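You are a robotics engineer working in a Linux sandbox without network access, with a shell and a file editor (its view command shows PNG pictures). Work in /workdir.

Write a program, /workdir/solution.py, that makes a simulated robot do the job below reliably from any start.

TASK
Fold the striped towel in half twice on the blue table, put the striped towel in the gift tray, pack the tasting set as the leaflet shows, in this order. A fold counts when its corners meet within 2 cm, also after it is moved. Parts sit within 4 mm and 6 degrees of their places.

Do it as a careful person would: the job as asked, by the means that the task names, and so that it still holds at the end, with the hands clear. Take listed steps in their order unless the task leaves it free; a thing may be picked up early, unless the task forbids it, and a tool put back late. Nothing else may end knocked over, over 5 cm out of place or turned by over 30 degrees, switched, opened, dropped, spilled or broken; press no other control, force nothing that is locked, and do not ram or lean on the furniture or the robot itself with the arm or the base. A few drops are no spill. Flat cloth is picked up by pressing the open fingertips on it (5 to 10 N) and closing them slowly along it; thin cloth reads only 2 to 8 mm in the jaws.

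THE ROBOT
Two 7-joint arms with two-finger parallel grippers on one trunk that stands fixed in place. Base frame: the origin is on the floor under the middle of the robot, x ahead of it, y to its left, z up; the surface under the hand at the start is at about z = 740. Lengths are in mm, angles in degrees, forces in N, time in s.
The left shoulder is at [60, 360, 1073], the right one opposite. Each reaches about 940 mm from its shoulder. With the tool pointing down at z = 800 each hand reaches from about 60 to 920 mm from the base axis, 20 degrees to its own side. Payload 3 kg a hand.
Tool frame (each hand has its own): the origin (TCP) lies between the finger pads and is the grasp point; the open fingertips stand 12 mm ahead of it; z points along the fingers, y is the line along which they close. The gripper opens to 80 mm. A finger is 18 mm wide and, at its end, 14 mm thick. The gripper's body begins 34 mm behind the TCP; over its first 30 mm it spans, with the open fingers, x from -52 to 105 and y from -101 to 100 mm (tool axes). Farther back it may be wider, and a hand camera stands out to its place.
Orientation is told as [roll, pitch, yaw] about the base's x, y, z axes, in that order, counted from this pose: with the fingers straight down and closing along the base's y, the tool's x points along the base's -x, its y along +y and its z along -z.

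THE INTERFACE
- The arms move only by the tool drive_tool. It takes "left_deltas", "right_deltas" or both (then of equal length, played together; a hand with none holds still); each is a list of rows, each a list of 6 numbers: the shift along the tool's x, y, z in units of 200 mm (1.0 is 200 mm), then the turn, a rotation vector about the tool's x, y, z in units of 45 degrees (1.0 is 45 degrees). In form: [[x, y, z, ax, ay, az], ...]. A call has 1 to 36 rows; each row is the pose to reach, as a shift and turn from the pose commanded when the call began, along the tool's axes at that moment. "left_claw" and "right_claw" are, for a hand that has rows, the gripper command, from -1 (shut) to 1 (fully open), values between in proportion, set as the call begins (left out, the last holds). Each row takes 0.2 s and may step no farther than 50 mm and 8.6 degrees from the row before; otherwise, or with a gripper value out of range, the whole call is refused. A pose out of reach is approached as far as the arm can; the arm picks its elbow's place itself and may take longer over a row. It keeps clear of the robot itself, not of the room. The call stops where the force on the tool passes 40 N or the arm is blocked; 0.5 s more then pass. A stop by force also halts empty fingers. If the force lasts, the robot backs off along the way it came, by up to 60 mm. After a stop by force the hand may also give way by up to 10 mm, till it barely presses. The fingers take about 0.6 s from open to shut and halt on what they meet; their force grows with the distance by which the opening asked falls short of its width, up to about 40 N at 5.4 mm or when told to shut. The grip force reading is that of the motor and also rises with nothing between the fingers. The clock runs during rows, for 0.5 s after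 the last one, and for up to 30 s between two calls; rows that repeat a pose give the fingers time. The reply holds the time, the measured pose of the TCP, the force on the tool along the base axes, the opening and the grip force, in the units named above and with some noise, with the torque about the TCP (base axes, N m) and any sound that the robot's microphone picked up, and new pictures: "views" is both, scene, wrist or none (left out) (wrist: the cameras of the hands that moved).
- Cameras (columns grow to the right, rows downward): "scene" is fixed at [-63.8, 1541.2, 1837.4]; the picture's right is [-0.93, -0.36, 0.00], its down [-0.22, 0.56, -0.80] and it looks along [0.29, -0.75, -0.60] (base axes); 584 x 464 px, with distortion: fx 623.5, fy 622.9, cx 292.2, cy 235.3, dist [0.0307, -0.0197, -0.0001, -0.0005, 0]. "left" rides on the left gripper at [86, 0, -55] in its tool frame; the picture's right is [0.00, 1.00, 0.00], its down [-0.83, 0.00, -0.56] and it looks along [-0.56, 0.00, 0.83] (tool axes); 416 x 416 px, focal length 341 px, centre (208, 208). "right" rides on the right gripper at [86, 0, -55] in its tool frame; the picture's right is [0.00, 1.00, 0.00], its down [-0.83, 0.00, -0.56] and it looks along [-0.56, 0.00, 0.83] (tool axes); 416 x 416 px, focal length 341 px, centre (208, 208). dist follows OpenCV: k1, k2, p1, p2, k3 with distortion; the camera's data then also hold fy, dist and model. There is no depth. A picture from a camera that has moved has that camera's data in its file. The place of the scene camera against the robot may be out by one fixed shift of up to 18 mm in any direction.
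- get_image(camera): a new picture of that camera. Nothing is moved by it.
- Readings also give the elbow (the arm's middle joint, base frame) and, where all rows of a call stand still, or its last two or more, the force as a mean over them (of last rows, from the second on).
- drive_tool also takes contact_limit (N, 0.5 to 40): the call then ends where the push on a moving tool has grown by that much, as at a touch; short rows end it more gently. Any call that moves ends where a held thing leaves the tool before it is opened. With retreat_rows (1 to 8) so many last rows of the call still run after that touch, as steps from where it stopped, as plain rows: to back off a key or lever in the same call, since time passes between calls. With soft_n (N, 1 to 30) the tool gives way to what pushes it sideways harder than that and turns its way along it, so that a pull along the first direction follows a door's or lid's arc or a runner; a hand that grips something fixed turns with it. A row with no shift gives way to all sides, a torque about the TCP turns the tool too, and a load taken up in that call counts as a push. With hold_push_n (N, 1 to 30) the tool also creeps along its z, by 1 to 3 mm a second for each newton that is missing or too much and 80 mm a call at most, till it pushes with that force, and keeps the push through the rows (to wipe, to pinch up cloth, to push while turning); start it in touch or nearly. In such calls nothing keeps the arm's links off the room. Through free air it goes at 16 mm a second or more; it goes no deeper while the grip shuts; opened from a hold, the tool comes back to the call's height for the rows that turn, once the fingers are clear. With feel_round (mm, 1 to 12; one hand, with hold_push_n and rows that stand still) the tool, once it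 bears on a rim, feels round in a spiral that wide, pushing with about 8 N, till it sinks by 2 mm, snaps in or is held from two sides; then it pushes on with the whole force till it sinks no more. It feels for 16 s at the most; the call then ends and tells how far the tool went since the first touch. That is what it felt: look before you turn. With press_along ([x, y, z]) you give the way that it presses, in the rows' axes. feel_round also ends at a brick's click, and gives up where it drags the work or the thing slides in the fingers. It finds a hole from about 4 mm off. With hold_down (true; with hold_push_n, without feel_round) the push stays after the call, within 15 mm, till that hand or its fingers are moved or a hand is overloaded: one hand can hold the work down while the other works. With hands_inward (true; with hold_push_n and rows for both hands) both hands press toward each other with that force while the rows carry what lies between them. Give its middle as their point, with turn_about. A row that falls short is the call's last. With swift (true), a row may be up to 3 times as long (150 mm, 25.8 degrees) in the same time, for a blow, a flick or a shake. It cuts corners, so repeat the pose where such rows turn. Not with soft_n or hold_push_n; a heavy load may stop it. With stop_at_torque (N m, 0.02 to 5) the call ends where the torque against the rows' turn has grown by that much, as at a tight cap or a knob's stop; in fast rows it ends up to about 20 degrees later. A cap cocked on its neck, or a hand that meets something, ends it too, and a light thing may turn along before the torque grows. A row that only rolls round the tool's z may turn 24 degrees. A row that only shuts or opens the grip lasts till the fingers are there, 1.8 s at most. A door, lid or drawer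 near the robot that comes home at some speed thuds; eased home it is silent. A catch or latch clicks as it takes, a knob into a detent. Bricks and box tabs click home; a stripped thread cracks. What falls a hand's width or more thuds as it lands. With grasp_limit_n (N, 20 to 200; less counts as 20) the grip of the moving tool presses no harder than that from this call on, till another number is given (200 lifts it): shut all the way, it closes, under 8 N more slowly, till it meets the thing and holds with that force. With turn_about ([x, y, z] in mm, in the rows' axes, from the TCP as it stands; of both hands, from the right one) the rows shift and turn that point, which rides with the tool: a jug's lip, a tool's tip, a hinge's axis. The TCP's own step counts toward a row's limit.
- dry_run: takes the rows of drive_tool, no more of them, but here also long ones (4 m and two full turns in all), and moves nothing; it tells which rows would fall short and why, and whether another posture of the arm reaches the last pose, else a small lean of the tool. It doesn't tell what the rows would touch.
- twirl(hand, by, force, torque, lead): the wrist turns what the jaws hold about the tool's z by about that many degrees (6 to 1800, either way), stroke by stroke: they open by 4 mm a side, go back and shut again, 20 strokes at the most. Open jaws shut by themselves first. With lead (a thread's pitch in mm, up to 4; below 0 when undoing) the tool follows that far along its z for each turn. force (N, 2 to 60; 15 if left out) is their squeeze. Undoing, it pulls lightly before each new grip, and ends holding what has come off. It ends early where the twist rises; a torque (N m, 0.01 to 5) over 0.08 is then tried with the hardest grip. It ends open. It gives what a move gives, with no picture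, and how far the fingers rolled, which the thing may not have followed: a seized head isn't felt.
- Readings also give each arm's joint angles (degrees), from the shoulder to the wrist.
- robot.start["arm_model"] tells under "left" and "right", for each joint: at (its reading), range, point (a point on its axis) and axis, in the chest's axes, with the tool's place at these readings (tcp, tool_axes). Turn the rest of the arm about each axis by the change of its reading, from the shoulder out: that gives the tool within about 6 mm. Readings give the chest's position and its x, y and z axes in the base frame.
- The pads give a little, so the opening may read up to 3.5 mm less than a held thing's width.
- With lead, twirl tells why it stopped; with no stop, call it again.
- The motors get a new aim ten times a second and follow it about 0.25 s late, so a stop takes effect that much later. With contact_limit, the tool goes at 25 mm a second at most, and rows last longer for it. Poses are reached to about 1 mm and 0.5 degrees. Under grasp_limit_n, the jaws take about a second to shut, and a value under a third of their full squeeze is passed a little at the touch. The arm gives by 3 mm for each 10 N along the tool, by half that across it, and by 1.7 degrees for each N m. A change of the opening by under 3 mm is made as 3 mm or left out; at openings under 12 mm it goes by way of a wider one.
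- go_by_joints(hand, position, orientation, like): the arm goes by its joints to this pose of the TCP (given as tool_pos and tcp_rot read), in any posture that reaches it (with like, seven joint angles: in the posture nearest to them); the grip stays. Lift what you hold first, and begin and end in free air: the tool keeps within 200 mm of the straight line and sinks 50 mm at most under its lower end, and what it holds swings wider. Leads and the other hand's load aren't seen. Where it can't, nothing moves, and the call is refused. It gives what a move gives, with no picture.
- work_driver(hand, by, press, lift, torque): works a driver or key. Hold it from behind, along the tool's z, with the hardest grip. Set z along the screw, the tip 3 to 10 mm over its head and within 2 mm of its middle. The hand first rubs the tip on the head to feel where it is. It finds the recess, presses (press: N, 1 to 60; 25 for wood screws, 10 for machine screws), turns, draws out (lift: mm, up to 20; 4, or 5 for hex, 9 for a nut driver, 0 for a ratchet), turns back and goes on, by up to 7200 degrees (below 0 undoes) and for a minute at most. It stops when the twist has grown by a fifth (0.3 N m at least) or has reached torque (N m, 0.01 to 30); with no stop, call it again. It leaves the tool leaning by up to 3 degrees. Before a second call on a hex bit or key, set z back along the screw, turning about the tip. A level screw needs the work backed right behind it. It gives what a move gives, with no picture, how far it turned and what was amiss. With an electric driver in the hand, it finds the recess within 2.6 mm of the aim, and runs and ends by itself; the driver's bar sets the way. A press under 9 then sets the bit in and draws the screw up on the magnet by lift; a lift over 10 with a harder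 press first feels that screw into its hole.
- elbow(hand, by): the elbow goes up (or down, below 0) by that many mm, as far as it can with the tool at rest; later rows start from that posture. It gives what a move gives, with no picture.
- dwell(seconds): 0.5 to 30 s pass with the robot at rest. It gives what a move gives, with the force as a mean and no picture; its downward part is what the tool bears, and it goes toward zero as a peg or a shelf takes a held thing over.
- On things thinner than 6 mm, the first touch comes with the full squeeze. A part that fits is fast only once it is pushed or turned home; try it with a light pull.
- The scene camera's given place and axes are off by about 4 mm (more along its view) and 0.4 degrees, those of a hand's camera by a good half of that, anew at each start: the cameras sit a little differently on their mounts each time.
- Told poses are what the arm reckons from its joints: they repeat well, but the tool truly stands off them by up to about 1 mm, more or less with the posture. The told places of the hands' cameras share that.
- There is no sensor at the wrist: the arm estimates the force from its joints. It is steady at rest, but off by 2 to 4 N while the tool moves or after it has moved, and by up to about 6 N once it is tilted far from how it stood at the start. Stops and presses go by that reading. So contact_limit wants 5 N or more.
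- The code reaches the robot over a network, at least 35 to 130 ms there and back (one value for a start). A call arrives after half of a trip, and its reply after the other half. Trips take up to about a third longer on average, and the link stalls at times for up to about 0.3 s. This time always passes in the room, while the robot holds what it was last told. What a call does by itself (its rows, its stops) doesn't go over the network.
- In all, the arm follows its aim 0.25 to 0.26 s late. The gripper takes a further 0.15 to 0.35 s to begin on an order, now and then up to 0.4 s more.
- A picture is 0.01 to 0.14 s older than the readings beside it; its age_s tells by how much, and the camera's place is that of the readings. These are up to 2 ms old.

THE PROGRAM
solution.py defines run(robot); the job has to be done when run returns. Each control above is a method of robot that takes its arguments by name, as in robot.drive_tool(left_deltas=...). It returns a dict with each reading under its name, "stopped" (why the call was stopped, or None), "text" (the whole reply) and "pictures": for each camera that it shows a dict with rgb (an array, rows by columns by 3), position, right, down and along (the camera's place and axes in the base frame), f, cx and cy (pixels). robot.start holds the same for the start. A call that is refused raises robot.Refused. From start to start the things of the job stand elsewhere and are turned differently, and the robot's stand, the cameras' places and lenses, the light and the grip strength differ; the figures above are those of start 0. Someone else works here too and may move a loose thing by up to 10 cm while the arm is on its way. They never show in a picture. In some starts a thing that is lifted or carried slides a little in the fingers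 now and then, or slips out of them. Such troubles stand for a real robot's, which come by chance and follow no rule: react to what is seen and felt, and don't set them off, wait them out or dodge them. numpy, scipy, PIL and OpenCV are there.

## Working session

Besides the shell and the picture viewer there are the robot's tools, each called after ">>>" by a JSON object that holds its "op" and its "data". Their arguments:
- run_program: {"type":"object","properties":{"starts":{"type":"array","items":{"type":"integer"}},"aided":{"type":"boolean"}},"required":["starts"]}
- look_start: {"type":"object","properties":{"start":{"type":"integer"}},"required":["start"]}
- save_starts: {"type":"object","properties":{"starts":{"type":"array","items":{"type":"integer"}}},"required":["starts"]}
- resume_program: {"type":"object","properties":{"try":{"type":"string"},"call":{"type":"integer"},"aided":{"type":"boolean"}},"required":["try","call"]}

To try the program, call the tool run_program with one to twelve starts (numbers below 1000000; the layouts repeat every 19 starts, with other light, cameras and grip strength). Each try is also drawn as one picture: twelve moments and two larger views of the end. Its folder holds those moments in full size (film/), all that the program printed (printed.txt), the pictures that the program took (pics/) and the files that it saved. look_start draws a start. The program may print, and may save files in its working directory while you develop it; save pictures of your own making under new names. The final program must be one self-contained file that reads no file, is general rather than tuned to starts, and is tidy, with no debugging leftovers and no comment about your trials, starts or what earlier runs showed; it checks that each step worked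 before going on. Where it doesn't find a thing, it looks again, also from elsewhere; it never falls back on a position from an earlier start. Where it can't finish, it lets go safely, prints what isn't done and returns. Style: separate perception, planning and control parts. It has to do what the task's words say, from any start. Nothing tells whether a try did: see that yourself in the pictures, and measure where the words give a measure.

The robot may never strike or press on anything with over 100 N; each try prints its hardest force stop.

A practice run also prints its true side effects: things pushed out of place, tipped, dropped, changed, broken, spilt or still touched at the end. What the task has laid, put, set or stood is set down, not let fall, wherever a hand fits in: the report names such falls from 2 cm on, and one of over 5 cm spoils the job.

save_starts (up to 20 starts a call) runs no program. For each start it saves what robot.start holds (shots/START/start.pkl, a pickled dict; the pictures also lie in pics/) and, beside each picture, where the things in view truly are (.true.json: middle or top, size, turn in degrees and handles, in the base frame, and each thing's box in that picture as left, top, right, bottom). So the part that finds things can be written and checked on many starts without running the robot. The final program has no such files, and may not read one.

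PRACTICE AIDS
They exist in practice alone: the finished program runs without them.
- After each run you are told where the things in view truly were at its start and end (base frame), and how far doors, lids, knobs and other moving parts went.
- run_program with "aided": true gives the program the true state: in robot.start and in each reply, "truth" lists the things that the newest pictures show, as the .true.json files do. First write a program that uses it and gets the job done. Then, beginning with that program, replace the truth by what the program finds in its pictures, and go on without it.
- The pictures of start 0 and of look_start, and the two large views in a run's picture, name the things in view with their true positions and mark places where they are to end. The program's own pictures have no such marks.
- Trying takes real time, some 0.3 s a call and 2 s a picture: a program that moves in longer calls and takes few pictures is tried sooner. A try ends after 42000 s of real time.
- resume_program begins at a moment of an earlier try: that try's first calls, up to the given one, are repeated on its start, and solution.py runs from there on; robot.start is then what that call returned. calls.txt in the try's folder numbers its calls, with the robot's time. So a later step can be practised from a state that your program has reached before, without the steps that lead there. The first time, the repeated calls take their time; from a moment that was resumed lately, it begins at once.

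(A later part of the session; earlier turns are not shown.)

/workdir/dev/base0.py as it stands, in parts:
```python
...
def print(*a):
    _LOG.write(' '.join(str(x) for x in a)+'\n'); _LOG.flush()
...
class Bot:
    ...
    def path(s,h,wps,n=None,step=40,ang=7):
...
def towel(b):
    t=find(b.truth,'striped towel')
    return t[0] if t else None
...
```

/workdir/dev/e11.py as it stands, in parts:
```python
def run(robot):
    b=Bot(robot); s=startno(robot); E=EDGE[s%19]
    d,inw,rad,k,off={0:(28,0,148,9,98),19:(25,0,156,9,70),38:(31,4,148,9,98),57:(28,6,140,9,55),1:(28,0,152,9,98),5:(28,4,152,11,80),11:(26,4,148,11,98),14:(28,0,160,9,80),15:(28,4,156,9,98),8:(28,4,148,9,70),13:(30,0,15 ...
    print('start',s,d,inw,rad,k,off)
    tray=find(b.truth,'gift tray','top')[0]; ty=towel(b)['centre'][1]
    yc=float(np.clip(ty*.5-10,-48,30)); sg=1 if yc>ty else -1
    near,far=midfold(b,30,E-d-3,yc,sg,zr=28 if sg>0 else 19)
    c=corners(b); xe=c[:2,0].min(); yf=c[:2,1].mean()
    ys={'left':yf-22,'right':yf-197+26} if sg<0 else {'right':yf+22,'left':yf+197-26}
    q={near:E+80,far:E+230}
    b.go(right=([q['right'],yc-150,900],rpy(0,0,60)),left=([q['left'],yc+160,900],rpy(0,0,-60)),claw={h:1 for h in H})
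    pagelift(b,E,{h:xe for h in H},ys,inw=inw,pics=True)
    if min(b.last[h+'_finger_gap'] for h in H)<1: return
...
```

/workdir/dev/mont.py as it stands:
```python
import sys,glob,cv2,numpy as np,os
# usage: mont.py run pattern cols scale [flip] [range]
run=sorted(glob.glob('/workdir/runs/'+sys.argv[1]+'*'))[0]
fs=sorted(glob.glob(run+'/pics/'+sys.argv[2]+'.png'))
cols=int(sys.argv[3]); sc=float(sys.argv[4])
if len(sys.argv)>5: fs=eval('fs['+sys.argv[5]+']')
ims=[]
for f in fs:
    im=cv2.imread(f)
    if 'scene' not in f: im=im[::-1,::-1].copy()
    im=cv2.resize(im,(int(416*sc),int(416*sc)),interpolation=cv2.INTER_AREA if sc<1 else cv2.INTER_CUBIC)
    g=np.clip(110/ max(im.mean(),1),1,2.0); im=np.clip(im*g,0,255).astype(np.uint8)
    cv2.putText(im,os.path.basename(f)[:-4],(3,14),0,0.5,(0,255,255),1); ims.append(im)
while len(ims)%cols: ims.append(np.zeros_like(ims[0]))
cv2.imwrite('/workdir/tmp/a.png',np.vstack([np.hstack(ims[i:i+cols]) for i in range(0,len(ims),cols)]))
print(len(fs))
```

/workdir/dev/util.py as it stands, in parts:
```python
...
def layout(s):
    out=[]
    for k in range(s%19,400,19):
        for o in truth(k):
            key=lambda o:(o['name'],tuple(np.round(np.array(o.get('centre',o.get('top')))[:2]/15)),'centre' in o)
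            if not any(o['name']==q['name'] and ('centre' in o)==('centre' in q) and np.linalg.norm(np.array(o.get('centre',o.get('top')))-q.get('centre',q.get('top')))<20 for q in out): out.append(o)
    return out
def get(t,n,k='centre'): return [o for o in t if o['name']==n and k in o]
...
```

```bash
cd /workdir; ls runs/015_start57; head -c 2500 runs/015_start57/calls.txt; echo; cut -c1-170 runs/015_start57/log.txt
```

```text
calls.txt
film
film.png
log.txt
pics
printed.txt
solution.py
1 1.8 s drive_tool
2 4.3 s drive_tool
3 5.3 s drive_tool
4 6.9 s drive_tool
5 12.4 s drive_tool
6 13.4 s drive_tool
7 15.0 s drive_tool
8 20.6 s drive_tool
9 25.6 s drive_tool
10 30.0 s drive_tool
11 31.3 s drive_tool
12 33.2 s drive_tool
13 35.8 s drive_tool
14 39.5 s drive_tool
15 42.9 s drive_tool
16 43.9 s drive_tool
17 44.9 s drive_tool
18 45.9 s drive_tool
19 51.2 s drive_tool
20 56.8 s drive_tool
21 59.5 s drive_tool
22 61.9 s drive_tool
23 65.5 s drive_tool
24 66.7 s drive_tool
25 70.2 s drive_tool
26 71.7 s drive_tool
27 73.5 s drive_tool
28 75.2 s drive_tool
29 76.8 s drive_tool
30 78.5 s drive_tool
31 80.1 s drive_tool
32 83.3 s drive_tool
33 85.2 s drive_tool
34 87.0 s drive_tool
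35 92.0 s drive_tool
36 96.0 s drive_tool
37 97.2 s drive_tool
38 99.9 s drive_tool
39 101.6 s drive_tool

start 57 28 6 140 9 55
pinch t 12.4 | l [589.5, 13.5, 753.9] Fz4.5 gap 2.6 gf 4.6
pinch t 20.6 | r [331.8, 12.2, 754.2] Fz5.4 gap 2.9 gf 4.6
hang TOWEL ([[222, 168, 762], [225, 151, 761], [523, 164, 763], [521, 171, 763]], 959.0, 0.1)
laid TOWEL ([[224, 82, 737], [226, 78, 734], [524, 79, 742], [522, 82, 742]], 758.0, 0.49)
up TOWEL ([[224, 82, 737], [226, 78, 734], [523, 80, 742], [522, 83, 742]], 758.0, 0.5)
STOPPED stopped in row 15 (left hand): the force on the tool passed its limit at 42 N (the readings are from after the stop); the commanded pose is now the measured one
lift TOWEL ([[228, 81, 761], [230, 76, 756], [523, 80, 742], [522, 83, 742]], 763.0, 0.5)
STOPPED stopped in row 1 (left hand): the force on the tool passed its limit at 45 N (the readings are from after the stop); the commanded pose is now the measured one
STOPPED stopped in row 1 (left hand): the force on the tool passed its limit at 47 N (the readings are from after the stop); the commanded pose is now the measured one
STOPPED stopped in row 1 (left hand): the force on the tool passed its limit at 46 N (the readings are from after the stop); the commanded pose is now the measured one
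closed t 45.9 | l [239.7, 55.3, 753.7] Fz-0.6 gap 12.8 gf 3.6 | r [247.5, -92.6, 756.9] Fz3.4 gap 2.6 gf 32.9
 TOWEL ([[230, 78, 770], [228, 74, 762], [516, 87, 742], [513, 91, 742]], 770.0, 0.49)
hang TOWEL ([[186, -123, 951], [184, -122, 916], [283, -61, 741], [254, 0, 742]], 1073.0, 0.11)
out TOWEL ([[408, -124, 744], [380, -117, 748], [286, -43, 741], [300, 17, 741]], 798.0, 0.29)
top TOWEL ([[340, -109, 764], [372, -116, 746], [286, -43, 741], [300, 17, 741]], 894.0, 0.21)
look TOWEL ([[321, -106, 748], [366, -113, 747], [285, -43, 741], [300, 17, 741]], 825.0, 0.19)
STOPPED stopped in row 14 (left hand): the force on the tool passed its limit at 40 N (the readings are from after the stop); the commanded pose is now the measured one
land TOWEL ([[329, -52, 745], [361, -79, 751], [296, 25, 741], [363, 58, 741]], 783.0, 0.2)
folded SPREAD 141.4 [[330, -54, 745], [367, -83, 751], [289, 25, 741], [363, 58, 741]] 782.0
STOPPED stopped in row 5 (right hand): the force on the tool passed its limit at 45 N (the readings are from after the stop); the commanded pose is now the measured one
lift TOWEL ([[330, -54, 745], [367, -83, 751], [289, 25, 741], [363, 58, 741]], 782.0, 0.22)
closed t 80.1 | r [258.8, -69.2, 767.1] Fz1.3 gap 0.0 gf 26.2
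 TOWEL ([[329, -54, 745], [366, -83, 751], [288, 25, 741], [363, 58, 741]], 782.0, 0.22)
hang TOWEL ([[329, -54, 745], [366, -83, 751], [288, 25, 741], [363, 58, 741]], 782.0, 0.22)
SHORT right [ 632. -345.  917.] [ 629.1 -345.4  925.6] ['left_joint angles: [-37.3, -38.6, 47.5, 155.6, 32.9, 57.2, -76.1]', 'right_joint angles: [-1.0, 14.2, 2.5, 123.5,
over TOWEL ([[329, -54, 745], [366, -83, 751], [288, 25, 741], [363, 58, 741]], 782.0, 0.22)
SHORT right [ 484. -377.  769.] [ 484.4 -377.4  774.5] ['left_joint angles: [-37.3, -38.6, 47.5, 155.6, 32.9, 57.2, -76.0]', 'right_joint angles: [-19.9, 23.5, 17.4, 156.
in TOWEL ([[329, -54, 745], [366, -83, 751], [288, 25, 741], [363, 58, 741]], 782.0, 0.22)
SHORT right [ 484. -377.  769.] [ 484.6 -377.6  774.8] ['left_joint angles: [-37.3, -38.6, 47.5, 155.6, 32.9, 57.2, -76.0]', 'right_joint angles: [-19.4, 23.5, 17.1, 156.
SHORT right [ 484. -377.  919.] [ 480.7 -376.7  925.3] ['left_joint angles: [-37.2, -38.6, 47.5, 155.6, 32.8, 57.2, -76.0]', 'right_joint angles: [-15.4, -7.7, 13.6, 152.
tray SPREAD 141.4 [[329, -54, 745], [366, -83, 751], [288, 25, 741], [363, 58, 741]] 782.0
tray centre [540.0, -321.0, 745.0] [353.0, -19.0, 752.0]
SHORT right [ 551. -374.  955.] [ 548.  -373.8  961.7] ['left_joint angles: [-37.3, -38.6, 47.4, 155.6, 32.8, 57.2, -76.0]', 'right_joint angles: [-17.6, -2.1, 20.4, 140.
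```

View /workdir/runs/015_start57/film.png

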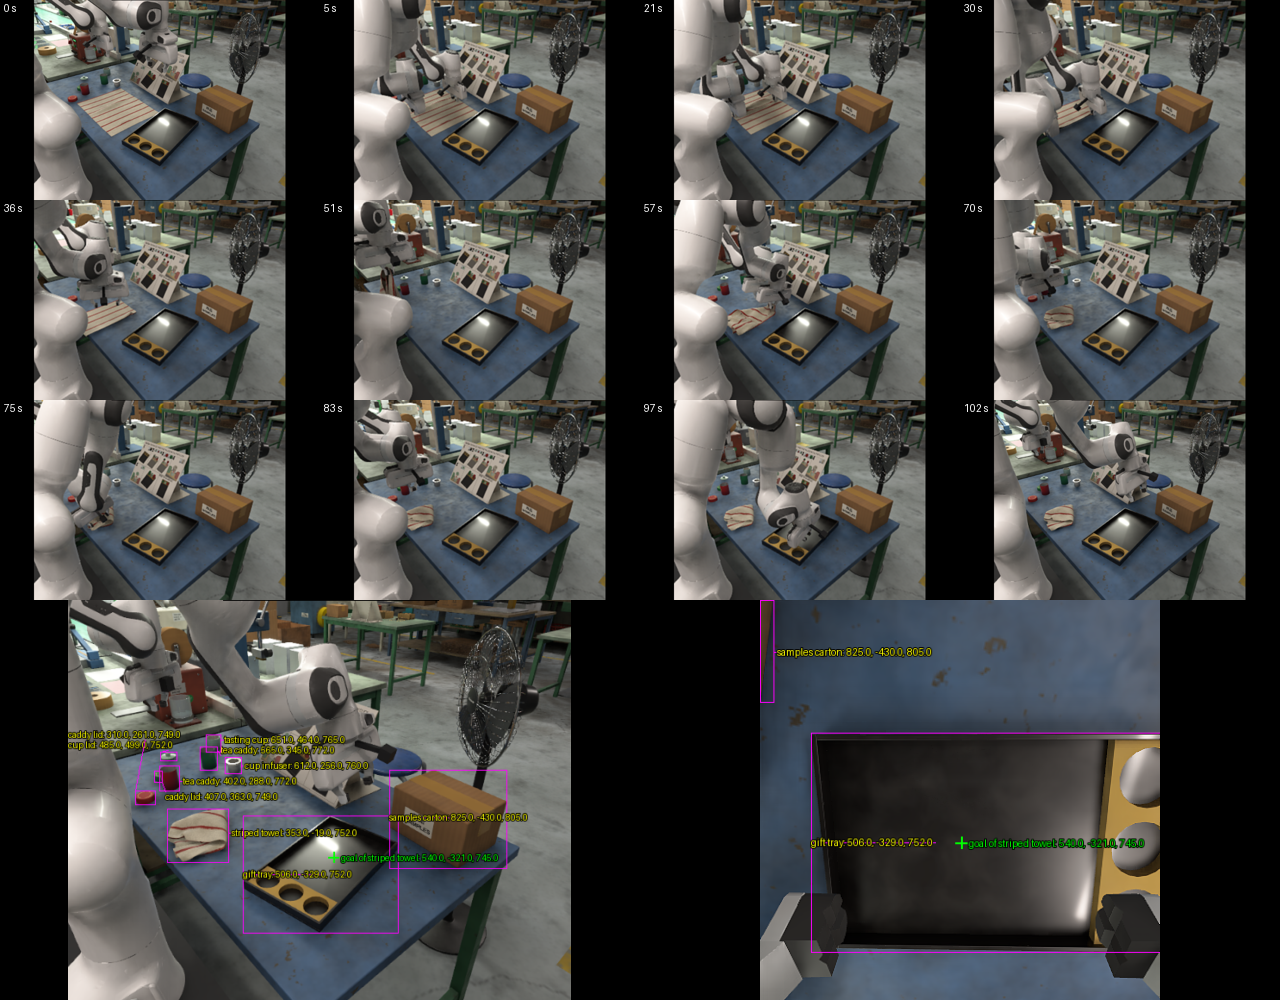

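```bash
cd /workdir; sed -n '/def pagelift/,$p' runs/013_start57/solution.py | head -60; cut -c1-200 runs/013_start57/log.txt; sed -n '/def pagelift/,/def sfold/p' runs/014_start57/solution.py; ls runs/013_start57/pics | tr '\n' ' '
```

```text
time: 35.9
left_tool_pos: [247.5, 54.6, 798.6]
left_tcp_rot: [18.0, 0.1, -89.9]
left_wrist_force: [-1.3, -0.4, 0.2]
left_moment: [0.16, -0.28, 0.2]
left_finger_gap: 80.0
left_finger_force: 0.1
left_joint angles: [-53.6, -20.9, 124.1, 166.1, 0.5, -3.5, -17.3]
left_elbow: [22.0, 194.0, 1352.1]
right_tool_pos: [248.6, -87.7, 799.8]
right_tcp_rot: [-18.0, 0.0, 89.9]
right_wrist_force: [2.3, -1.0, 3.0]
right_moment: [-0.01, 0.33, 0.21]
right_finger_gap: 79.8
right_finger_force: 0.1
right_joint angles: [38.2, 7.7, 10.4, 160.5, -90.9, 14.7, 47.9]
right_elbow: [147.0, -272.2, 1374.9]
left joints allow a turn about the tool's z of: [250.0, -190.0]
right joints allow a turn about the tool's z of: [70.0, -250.0]
chest position: [0.0, -0.2, 1073.1]
chest axes: [[1.0, 0.0, 0.0001], [0.0, 1.0, 0.0], [-0.0001, 0.0, 1.0]]
12 -10 every row is in reach
12 -15 every row is in reach
12 -20 every row is in reach
12 -25 every row is in reach
12 -30 every row is in reach
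18 -10 every row is in reach
18 -15 every row is in reach
18 -20 every row is in reach
18 -25 every row is in reach
18 -30 left hand would fall short: row 1 (row 1: the arm would meet the robot's body; short by 7.0 mm and 0.0 degrees; no clear posture reaches the last pose from here; it does with the tool turned by
25 -10 every row is in reach
25 -15 every row is in reach
25 -20 left hand would fall short: row 1 (row 1: the arm would meet the robot's body; short by 4.0 mm and 1.0 degrees; no clear posture reaches the last pose from here; it does with the tool turned by
25 -25 left hand would fall short: row 1 (row 1: the arm would meet the robot's body; short by 8.0 mm and 1.0 degrees; no clear posture reaches the last pose from here; it does with the tool turned by
25 -30 left hand would fall short: row 1 (row 1: the arm would meet the robot's body; short by 12.0 mm and 2.0 degrees; no clear posture reaches the last pose from here; it does with the tool turned b
35 -10 left hand would fall short: row 1 (row 1: the arm would meet the robot's body; short by 4.0 mm and 2.0 degrees; no clear posture reaches the last pose from here; it does with the tool turned by
35 -15 left hand would fall short: row 1 (row 1: the arm would meet the robot's body; short by 7.0 mm and 3.0 degrees; no clear posture reaches the last pose from here; it does with the tool turned by
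35 -20 left hand would fall short: row 1 (row 1: the arm would meet the robot's body; short by 11.0 mm and 4.0 degrees; no clear posture reaches the last pose from here; it does with the tool turned b
35 -25 left hand would fall short: row 1 (row 1: the arm would meet the robot's body; short by 14.0 mm and 5.0 degrees; no clear posture reaches the last pose from here; it does with the tool turned b
35 -30 left hand would fall short: row 1 (row 1: the arm would meet the robot's body; short by 17.0 mm and 5.0 degrees; no clear posture reaches the last pose from here; it does with the tool turned b
45 -10 left hand would fall short: row 1 (row 1: the arm would meet the robot's body; short by 8.0 mm and 7.0 degrees; no clear posture reaches the last pose from here; it does with the tool turned by
45 -15 left hand would fall short: row 1 (row 1: the arm would meet the robot's body; short by 11.0 mm and 8.0 degrees; no clear posture reaches the last pose from here; it does with the tool turned b
45 -20 left hand would fall short: row 1 (row 1: the arm would meet the robot's body; short by 15.0 mm and 10.0 degrees; no clear posture reaches the last pose from here; it does with the tool turned 
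45 -25 left hand would fall short: row 1 (row 1: the arm would meet the robot's body; short by 18.0 mm and 10.0 degrees; no clear posture reaches the last pose from here; it does with the tool turned 
45 -30 left hand would fall short: row 1 (row 1: the arm would meet the robot's body; short by 21.0 mm and 11.0 degrees; no clear posture reaches the last pose from here; it does with the tool turned 
down t 39.2 | l [254.3, 54.9, 745.7] Fz0.3 gap 80.0 gf 0.1 | r [255.4, -87.8, 747.2] Fz3.1 gap 79.8 gf 0.0
 TOWEL ([[221, 88, 736], [221, 79, 732], [516, 83, 741], [518, 87, 743]], 755.0, 0.53)
lift t 41.4 | l [272.7, 55.1, 785.1] Fz-1.9 gap 80.0 gf 0.2 | r [273.9, -87.9, 786.7] Fz1.2 gap 79.8 gf 0.0
 TOWEL ([[238, 87, 770], [236, 76, 768], [516, 83, 741], [518, 87, 743]], 787.0, 0.5)
close t 43.0 | l [263.7, 54.6, 784.8] Fz-1.1 gap 49.9 gf 0.1 | r [265.2, -88.4, 786.8] Fz1.6 gap 49.9 gf 0.0
close t 44.8 | l [255.7, 54.6, 784.1] Fz-1.9 gap 24.1 gf 0.0 | r [257.1, -88.1, 785.5] Fz2.7 gap 23.8 gf 0.1
close t 46.4 | l [247.5, 54.6, 782.1] Fz-0.9 gap 2.6 gf 32.8 | r [248.7, -88.0, 783.3] Fz3.1 gap 2.6 gf 33.7
 TOWEL ([[248, 77, 783], [248, 66, 781], [516, 83, 741], [518, 87, 743]], 786.0, 0.48)
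hang t 50.4 | l [350.4, 54.7, 1060.0] Fz0.1 gap 2.6 gf 33.3 | r [353.2, -87.8, 1061.0] Fz-0.2 gap 2.6 gf 32.8
 TOWEL ([[351, 76, 1058], [350, 66, 1060], [339, 62, 762], [399, 63, 762]], 1064.0, 0.09)
def pagelift(b,e,ys,th=18,hh=22,push=3,inw=12,rise=38,th1=24,pics=False):
    hs=list(e); T=lambda h,x,z,t=th,W=80:tippose(h,[e[h]+x,ys[h],740+z],t,W)
    k=hh*np.tan(np.radians(th))
    b.go(**{h:[T(h,-8,100),T(h,-8,25)] for h in hs},claw={h:1 for h in hs},**V(pics))
    b.go(**{h:[T(h,-7+k,-hh),T(h,push+k,-hh),T(h,push+k+inw,rise-hh,th1)] for h in hs},step=8,ang=4,**V(pics)); tw(b,'lift')
    for W1,dz in((50,6),(24,11),(0,14)):
        b.play({h:[b.cmd[h]]+b.path(h,[T(h,push+k+inw+dz*.5,rise-hh+dz,th1,W1)],n=[2]) for h in hs},claw={h:op(W1) for h in hs},**V(pics and W1==0))
    b.say('closed',hs); tw(b)
def sfold(b,E,ys,out=262,k=4,pics=False):
020_left.json 020_left.png 020_right.json 020_right.png 047_left.json 047_left.png 047_right.json 047_right.png 048_left.json 048_left.png 048_right.json 048_right.png 049_left.json 049_left.png 049_right.json 049_right.png 051_left.json 051_left.png 051_right.json 051_right.png 052_left.json 052_left.png 052_right.json 052_right.png 053_left.json 053_left.png 053_right.json 053_right.png 
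```

```bash
cd /workdir; for s in 0 19 38 57 76 95 114; do echo == $s; grep -v SHORT runs/014_start$s/log.txt | cut -c1-150 | sed 's/, /,/g' | sed -n '1p;6,14p'; done
```

```text
== 0
variant 0
up TOWEL ([[231,79,742],[232,75,740],[531,79,742],[529,81,742]],758.0,0.51)
lift TOWEL ([[252,75,768],[251,72,762],[538,79,742],[536,81,743]],768.0,0.5)
closed t 42.0 | l [255.3,53.5,780.7] Fz1.6 gap 2.3 gf 39.7 | r [254.7,-98.4,779.2] Fz0.0 gap 1.7 gf 39.6
 TOWEL ([[256,69,780],[258,68,775],[538,79,742],[536,81,743]],780.0,0.49)
hang TOWEL ([[209,69,1058],[209,68,1053],[169,84,758],[178,86,761]],1058.0,0.09)
out TOWEL ([[512,69,782],[510,68,778],[235,86,742],[238,88,741]],782.0,0.49)
look TOWEL ([[316,69,828],[316,68,823],[235,86,742],[238,88,741]],828.0,0.31)
land TOWEL ([[242,86,758],[243,85,755],[215,86,716],[224,88,712]],760.0,0.27)
folded SPREAD 45.6 [[236,92,752],[234,89,746],[215,86,712],[221,89,710]] 760.0
== 19
variant 1
up TOWEL ([[232,80,742],[232,74,740],[531,77,742],[529,80,742]],761.0,0.51)
STOPPED stopped in row 14 (right hand): the force on the tool passed its limit at 40 N (the readings are from after the stop); the commanded pose is n
lift TOWEL ([[242,78,758],[243,71,755],[536,77,742],[535,80,742]],762.0,0.51)
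closed t 41.9 | l [257.1,52.9,780.2] Fz2.4 gap 2.2 gf 36.8 | r [256.8,-99.1,780.7] Fz0.4 gap 2.0 gf 37.6
 TOWEL ([[259,70,779],[261,66,774],[539,77,742],[538,80,742]],779.0,0.49)
hang TOWEL ([[210,70,1058],[209,66,1054],[169,82,759],[179,82,760]],1058.0,0.09)
out TOWEL ([[513,70,782],[511,66,779],[234,86,742],[236,88,741]],782.0,0.49)
look TOWEL ([[317,70,827],[317,66,823],[234,86,742],[236,88,741]],827.0,0.29)
land TOWEL ([[243,87,758],[244,84,754],[220,88,715],[225,89,712]],758.0,0.24)
== 38
variant 2
up TOWEL ([[231,79,743],[233,75,740],[532,80,742],[528,81,742]],761.0,0.51)
lift TOWEL ([[250,77,759],[252,74,754],[541,80,742],[538,82,743]],761.0,0.51)
closed t 42.9 | l [255.3,52.8,776.8] Fz0.3 gap 2.4 gf 32.1 | r [255.7,-98.7,775.9] Fz1.9 gap 1.2 gf 31.1
 TOWEL ([[256,70,774],[258,69,770],[542,80,742],[538,82,742]],774.0,0.5)
hang TOWEL ([[208,71,1055],[208,70,1051],[208,82,753],[217,86,756]],1055.0,0.06)
out TOWEL ([[509,71,779],[508,70,775],[230,85,741],[233,87,741]],779.0,0.49)
look TOWEL ([[315,70,825],[315,69,821],[230,85,741],[233,87,741]],825.0,0.3)
land TOWEL ([[240,85,756],[241,85,753],[212,83,717],[218,85,714]],756.0,0.27)
folded SPREAD 45.5 [[232,92,748],[230,89,745],[221,88,704],[224,90,704]] 756.0
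== 57
variant 3
up TOWEL ([[229,79,742],[229,75,740],[529,78,742],[526,80,742]],762.0,0.51)
lift TOWEL ([[248,77,765],[248,74,760],[538,78,742],[535,80,743]],765.0,0.5)
closed t 47.7 | l [252.3,52.7,779.3] Fz-0.6 gap 2.3 gf 33.0 | r [253.4,-98.4,779.4] Fz1.8 gap 1.7 gf 33.4
 TOWEL ([[254,70,777],[255,69,773],[538,78,742],[535,80,743]],777.0,0.49)
hang TOWEL ([[207,71,1055],[207,69,1052],[170,83,756],[180,83,758]],1055.0,0.08)
out TOWEL ([[507,70,780],[505,69,777],[232,86,742],[234,87,741]],780.0,0.49)
look TOWEL ([[315,71,825],[315,69,821],[232,86,742],[234,87,741]],825.0,0.3)
land TOWEL ([[242,85,757],[242,83,754],[212,84,718],[222,86,712]],757.0,0.27)
== 76
variant 4
up TOWEL ([[232,75,743],[233,71,741],[532,79,742],[529,81,742]],761.0,0.5)
lift TOWEL ([[250,74,766],[251,71,761],[540,77,742],[538,79,742]],766.0,0.49)
closed t 41.8 | l [255.3,48.9,781.8] Fz-2.7 gap 0.0 gf 30.5 | r [255.5,-103.1,781.2] Fz0.6 gap 0.0 gf 18.4
 TOWEL ([[242,76,743],[243,73,741],[540,77,742],[538,79,742]],761.0,0.5)
hang TOWEL ([[242,76,743],[243,73,741],[540,77,742],[538,79,742]],761.0,0.5)
out TOWEL ([[242,76,743],[243,73,741],[540,77,742],[538,79,742]],761.0,0.5)
look TOWEL ([[242,76,743],[243,73,741],[540,77,742],[538,79,742]],761.0,0.5)
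land TOWEL ([[242,76,743],[243,73,741],[535,77,741],[534,79,742]],761.0,0.5)
folded SPREAD 292.6 [[218,74,723],[221,71,721],[510,78,742],[508,80,742]] 761.0
== 95
variant 5
up TOWEL ([[230,77,742],[230,73,740],[529,77,742],[527,79,742]],762.0,0.5)
lift TOWEL ([[250,75,762],[251,72,757],[541,77,742],[538,79,742]],762.0,0.49)
closed t 41.8 | l [254.2,51.6,780.5] Fz-0.7 gap 1.7 gf 38.9 | r [253.9,-99.7,779.4] Fz0.8 gap 0.0 gf 30.3
 TOWEL ([[256,70,776],[244,74,741],[541,77,742],[538,79,742]],776.0,0.5)
hang TOWEL ([[209,69,1054],[191,172,717],[449,38,742],[165,139,767]],1054.0,0.3)
out TOWEL ([[510,69,778],[219,133,691],[456,36,742],[241,151,741]],778.0,0.34)
look TOWEL ([[316,69,824],[221,133,691],[456,36,742],[241,151,741]],824.0,0.29)
land TOWEL ([[358,61,756],[223,123,675],[444,39,742],[228,145,733]],770.0,0.3)
folded SPREAD 232.5 [[338,72,746],[228,127,656],[427,43,742],[227,140,711]] 770.0
== 114
variant 6
up TOWEL ([[229,77,742],[231,73,740],[529,81,742],[526,83,742]],760.0,0.5)
lift TOWEL ([[248,74,763],[248,72,757],[537,81,742],[535,83,742]],763.0,0.49)
closed t 47.9 | l [252.6,50.7,778.7] Fz0.8 gap 1.8 gf 30.0 | r [253.2,-101.0,780.2] Fz0.1 gap 0.0 gf 23.6
 TOWEL ([[254,68,775],[241,73,741],[537,81,742],[535,83,743]],775.0,0.5)
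hang TOWEL ([[208,68,1054],[191,172,716],[448,38,742],[165,142,767]],1054.0,0.3)
out TOWEL ([[509,69,778],[219,130,691],[453,39,742],[241,153,741]],778.0,0.34)
look TOWEL ([[315,68,823],[220,130,690],[453,39,742],[241,153,741]],823.0,0.29)
land TOWEL ([[355,64,756],[218,130,675],[440,41,742],[228,149,733]],770.0,0.3)
```

```bash
cd /workdir; tail -40 runs/013_start57/solution.py | cut -c1-260; python dev/mont.py 013_start57 '*[tf]' 4 0.75 '2:'
```

```text
        if .8<b.last[h+'_finger_gap']<12: return
        b.go(**{h:rel(b,h,Z*15)})
def midfold(b,W,xe,ys,pics=False):
    NL,NR,FR,FL=corners(b); u=unit((FL+FR-NL-NR)*[1,1,0]); a=np.degrees(np.arctan2(u[1],u[0]))
    g={'left':(NL+NR)/2+u*20,'right':(FL+FR)/2-u*20}; R=rpy(0,0,a); D=np.linalg.norm(g['left']-g['right'])
    b.go(left=(np.r_[g['left'][0],300,950],R),right=(np.r_[g['right'][:2],900],R))
    b.go(**{h:[(np.r_[g[h][:2],900],R),(np.r_[g[h][:2],775],R)] for h in H},claw={h:op(W) for h in H})
    for h in H: pinch1(b,h,g[h],R,W,pics=pics)
    tw(b)
    free=197-W/2; R1=rpy(0,0,0); xs={'left':xe+20,'right':xe+20+D}
    P=lambda h,y,z:([xs[h],y,753+z],R1)
    b.go(**{h:[rel(b,h,Z*60),rel(b,h,Z*(free+15))] for h in H},step=25,hold=2,**({'views':'wrist'} if pics else {})); tw(b,'hang'); b.say()
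    b.go(**{h:[P(h,ys+235,free+12)]*2+[P(h,ys+185,free-20),P(h,ys+60,60),P(h,ys+20,20),P(h,ys,8)] for h in H},step=20,**({'views':'wrist'} if pics else {})); tw(b,'laid')
    b.go(**{h:b.cmd[h] for h in H},claw={h:op(40) for h in H})
    b.go(**{h:[rel(b,h,Z*130)] for h in H},step=25,**({'views':'wrist'} if pics else {})); tw(b,'up')
def tippose(h,tip,th,W):
    R=tilt(rpy(0,0,-90 if h=='left' else 90),-X,th); t=np.radians(th)
    zt=np.array([np.sin(t),0,-np.cos(t)]); yt=np.array([np.cos(t),0,np.sin(t)])
    return (np.array(tip,float)+W/2*yt-12*zt,R)
def dry(b,P):
    a={h+'_deltas':b.rows(h,v) for h,v in P.items()}
    r=b.r.dry_run(**a); return ' / '.join(l for l in r['text'].split('\n') if 'short' in l or 'reach' in l)[:330]
def run(robot):
    b=Bot(robot); E=250
    b.go(left=([300,130,930],rpy(0,0,-60)),right=([450,-250,950],rpy(0,0,60)),claw={h:1 for h in H})
    NL,NR,FR,FL=corners(b); e={'left':min(NL[0],NR[0]),'right':E-28}; yf=min(NL[1],NR[1]); ys={'left':yf-24,'right':yf-197+30}
    th,hh,push,inw,rise,th1=18,18,4,14,32,32
    T=lambda h,x,z,t=th,W=80:tippose(h,[e[h]+x,ys[h],740+z],t,W)
    b.go(**{h:[T(h,-8,100),T(h,-8,35)] for h in H},views='wrist'); print(b.last['text'])
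    for t in (12,18,25,35,45):
        for z in (-10,-15,-20,-25,-30):
            print(t,z,dry(b,{h:[T(h,0,z,t)] for h in H}))
    k=hh*np.tan(np.radians(th))
    b.go(**{h:[T(h,-7+k,-hh)] for h in H},step=12,views='wrist'); b.say('down'); tw(b)
    b.go(**{h:[T(h,push+k,-hh),T(h,push+k+inw,rise-hh,th1)] for h in H},step=8,ang=4,views='wrist'); b.say('lift'); tw(b)
    for W0,W1,dz in((80,50,8),(50,24,14),(24,0,18)):
        b.play({h:[b.cmd[h]]+b.path(h,[T(h,push+k+inw+dz*.5,rise-hh+dz,th1,W1)],n=[2]) for h in H},claw={h:op(W1) for h in H},views='wrist'); b.say('close')
    tw(b)
    R={'left':rpy(0,0,-90),'right':rpy(0,0,90)}
    b.go(**{h:[([e[h]+70,ys[h],880],R[h]),([e[h]+130,ys[h],1060],R[h])] for h in H},step=25,hold=3,views='wrist'); b.say('hang'); tw(b)
12
```

View /workdir/tmp/a.png

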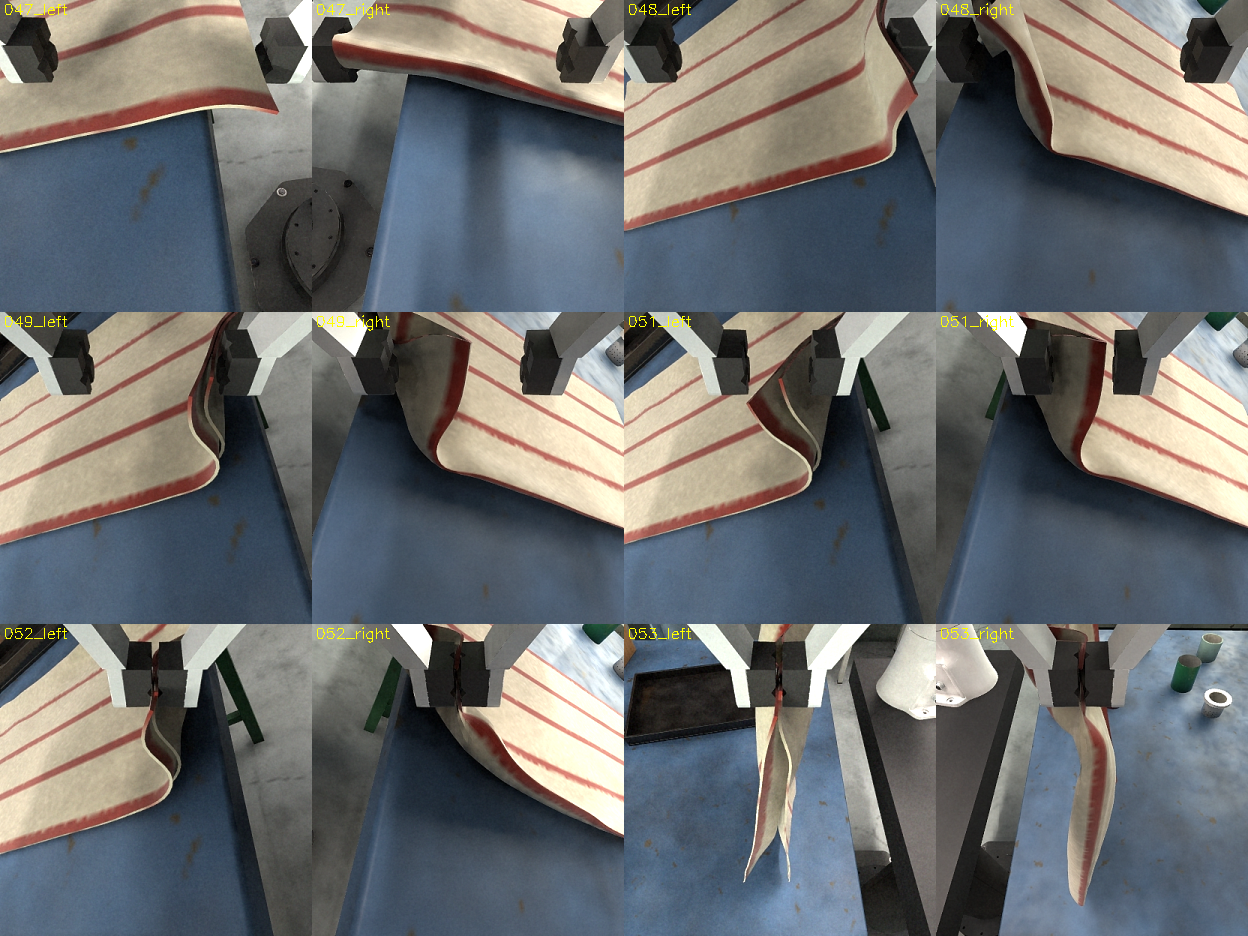

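```bash
cd /workdir; cat > tmp/l.py <<'E'
import sys; sys.path.insert(0,'dev')
from util import *
E=[250,250,350,300,350,250,350,300,300,300,400,250,300,400,250,250,250,350,400]
for s in range(19):
    L=layout(s); t=get(L,'striped towel'); tr=get(L,'gift tray','top')
    ps=[o for o in L if 'centre' in o and o['name'] in('tea caddy','caddy lid','tasting cup','cup infuser','cup lid')]
    print(s,E[s],'tw',t and [int(v) for v in t[0]['centre'][:2]],'tray',tr and ([int(v) for v in tr[0]['top'][:2]],int(tr[0]['yaw'])),len(ps),[(o['name'].replace('tea ','').replace('tasting ','').replace('cup inf','inf')[:9],int(o['centre'][0]),int(o['centre'][1])) for o in ps if o['centre'][1]<260])
print(json.dumps(layout(0))[:2500])
E
python tmp/l.py; python - <<'E'
import pickle,cv2,numpy as np
ims=[pickle.load(open(f'/workdir/runs/002_start0/l{i}.pkl','rb'))['rgb'][::-1,::-1,::-1] for i in range(5)]
ims.append(np.zeros_like(ims[0]))
cv2.imwrite('/workdir/tmp/a.png',np.vstack([np.hstack(ims[:3]),np.hstack(ims[3:])]))
E
```

```text
0 250 tw [460, 10] tray ([540, -321], 102) 7 [('infuser', 612, 256)]
1 250 tw [460, -140] tray ([569, -482], 96) 7 [('caddy', 594, 139), ('caddy', 678, 169), ('cup', 502, 146), ('infuser', 336, 120), ('caddy lid', 410, 215), ('caddy lid', 417, 137)]
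2 350 tw [543, 77] tray ([589, -308], 82) 7 [('caddy', 761, 228)]
3 300 tw [510, -90] tray ([531, -505], -107) 7 [('caddy', 681, 223), ('cup', 552, 183), ('caddy lid', 466, 153)]
4 350 tw [505, -68] tray ([621, -470], 68) 7 [('caddy', 648, 157), ('cup', 838, 192), ('caddy lid', 522, 174)]
5 250 tw [474, 38] tray ([464, -413], 13) 7 [('caddy lid', 405, 253)]
6 350 tw [550, -78] tray ([614, -442], 175) 7 [('caddy', 731, 169), ('cup', 617, 225), ('caddy lid', 525, 194)]
7 300 tw [510, -40] tray ([487, -449], -3) 7 [('caddy', 756, 238), ('infuser', 614, 253), ('caddy lid', 455, 197)]
8 300 tw [477, 18] tray ([589, -349], 161) 7 []
9 300 tw [510, 10] tray ([538, -367], -87) 7 []
10 400 tw [593, 26] tray ([576, -384], -63) 7 []
11 250 tw [450, 78] tray ([465, -369], 44) 7 []
12 300 tw [510, -40] tray ([459, -408], -177) 7 [('caddy', 659, 204), ('cup lid', 553, 200), ('caddy lid', 393, 209)]
13 400 tw [568, -116] tray ([648, -535], -111) 7 [('caddy', 592, 201), ('caddy', 754, 178), ('cup', 800, -34), ('caddy lid', 479, 208), ('caddy lid', 513, 123)]
14 250 tw [460, -40] tray ([490, -385], -178) 7 [('caddy', 398, 208), ('caddy lid', 493, 228)]
15 250 tw [456, -152] tray ([448, -540], -79) 7 [('caddy', 497, 151), ('caddy', 291, 104), ('cup', 584, 169), ('infuser', 653, -71), ('cup lid', 328, 199), ('caddy lid', 405, 247), ('caddy lid', 380, 121)]
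16 250 tw [438, -27] tray ([476, -427], -79) 7 [('caddy', 489, 216), ('cup', 673, 236)]
17 350 tw [528, -140] tray ([569, -503], -114) 7 [('cup', 759, 47), ('infuser', 427, 136), ('cup lid', 712, 153), ('caddy lid', 523, 136)]
18 400 tw [610, 60] tray ([692, -295], 108) 7 [('caddy', 800, 193)]
[{"name": "striped towel", "centre": [460.0, 10.0, 741.0], "corners": [[311.0, 206.0, 741.0], [313.0, -188.0, 742.0], [610.0, -187.0, 741.0], [608.0, 208.0, 741.0]], "top_z": 749.0, "own_corners": [[311.0, 206.0, 741.0], [313.0, -188.0, 742.0], [610.0, -187.0, 741.0], [608.0, 208.0, 741.0]], "lies_open": 0.98}, {"name": "blue table", "top": [590.0, 10.0, 740.0], "size": [1180.0, 680.0], "yaw": -90.0}, {"name": "gift tray", "top": [540.0, -321.0, 745.0], "size": [198.0, 252.0], "yaw": 102.0}, {"name": "gift tray", "centre": [506.0, -328.0, 752.0], "size": [208.0, 330.0, 24.0], "yaw": 102.0, "tilt": 0, "foot_top_z": [740.0, 764.0]}, {"name": "tea caddy", "centre": [565.0, 345.0, 772.0], "size": [50.0, 50.0, 64.0], "yaw": -120.0, "tilt": 0, "foot_top_z": [740.0, 804.0]}, {"name": "tea caddy", "centre": [402.0, 289.0, 772.0], "size": [50.0, 50.0, 64.0], "yaw": -98.0, "tilt": 0, "foot_top_z": [740.0, 804.0]}, {"name": "tasting cup", "centre": [651.0, 464.0, 765.0], "size": [51.0, 51.0, 50.0], "yaw": -124.0, "tilt": 0, "foot_top_z": [740.0, 790.0]}, {"name": "cup infuser", "centre": [612.0, 256.0, 760.0], "size": [54.0, 54.0, 40.0], "yaw": 102.0, "tilt": 0, "foot_top_z": [740.0, 780.0]}, {"name": "cup lid", "centre": [485.0, 499.0, 752.0], "size": [54.0, 54.0, 25.0], "yaw": 132.0, "tilt": 0, "foot_top_z": [740.0, 765.0]}, {"name": "caddy lid", "centre": [407.0, 363.0, 749.0], "size": [54.0, 54.0, 18.0], "yaw": -93.0, "tilt": 0, "foot_top_z": [740.0, 758.0]}, {"name": "caddy lid", "centre":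 [309.0, 261.0, 749.0], "size": [54.0, 54.0, 18.0], "yaw": -114.0, "tilt": 0, "foot_top_z": [740.0, 758.0]}, {"name": "samples carton", "centre": [825.0, -430.0, 805.0], "size": [220.0, 160.0, 130.0], "yaw": -93.0, "tilt": 0, "foot_top_z": [740.0, 870.0]}, {"name": "leaflet", "centre": [809.0, 57.0, 873.0], "size": [420.0, 193.0, 265.0], "yaw": -92.0, "tilt": 0, "foot_top_z": [740.0, 1005.0]}]
```

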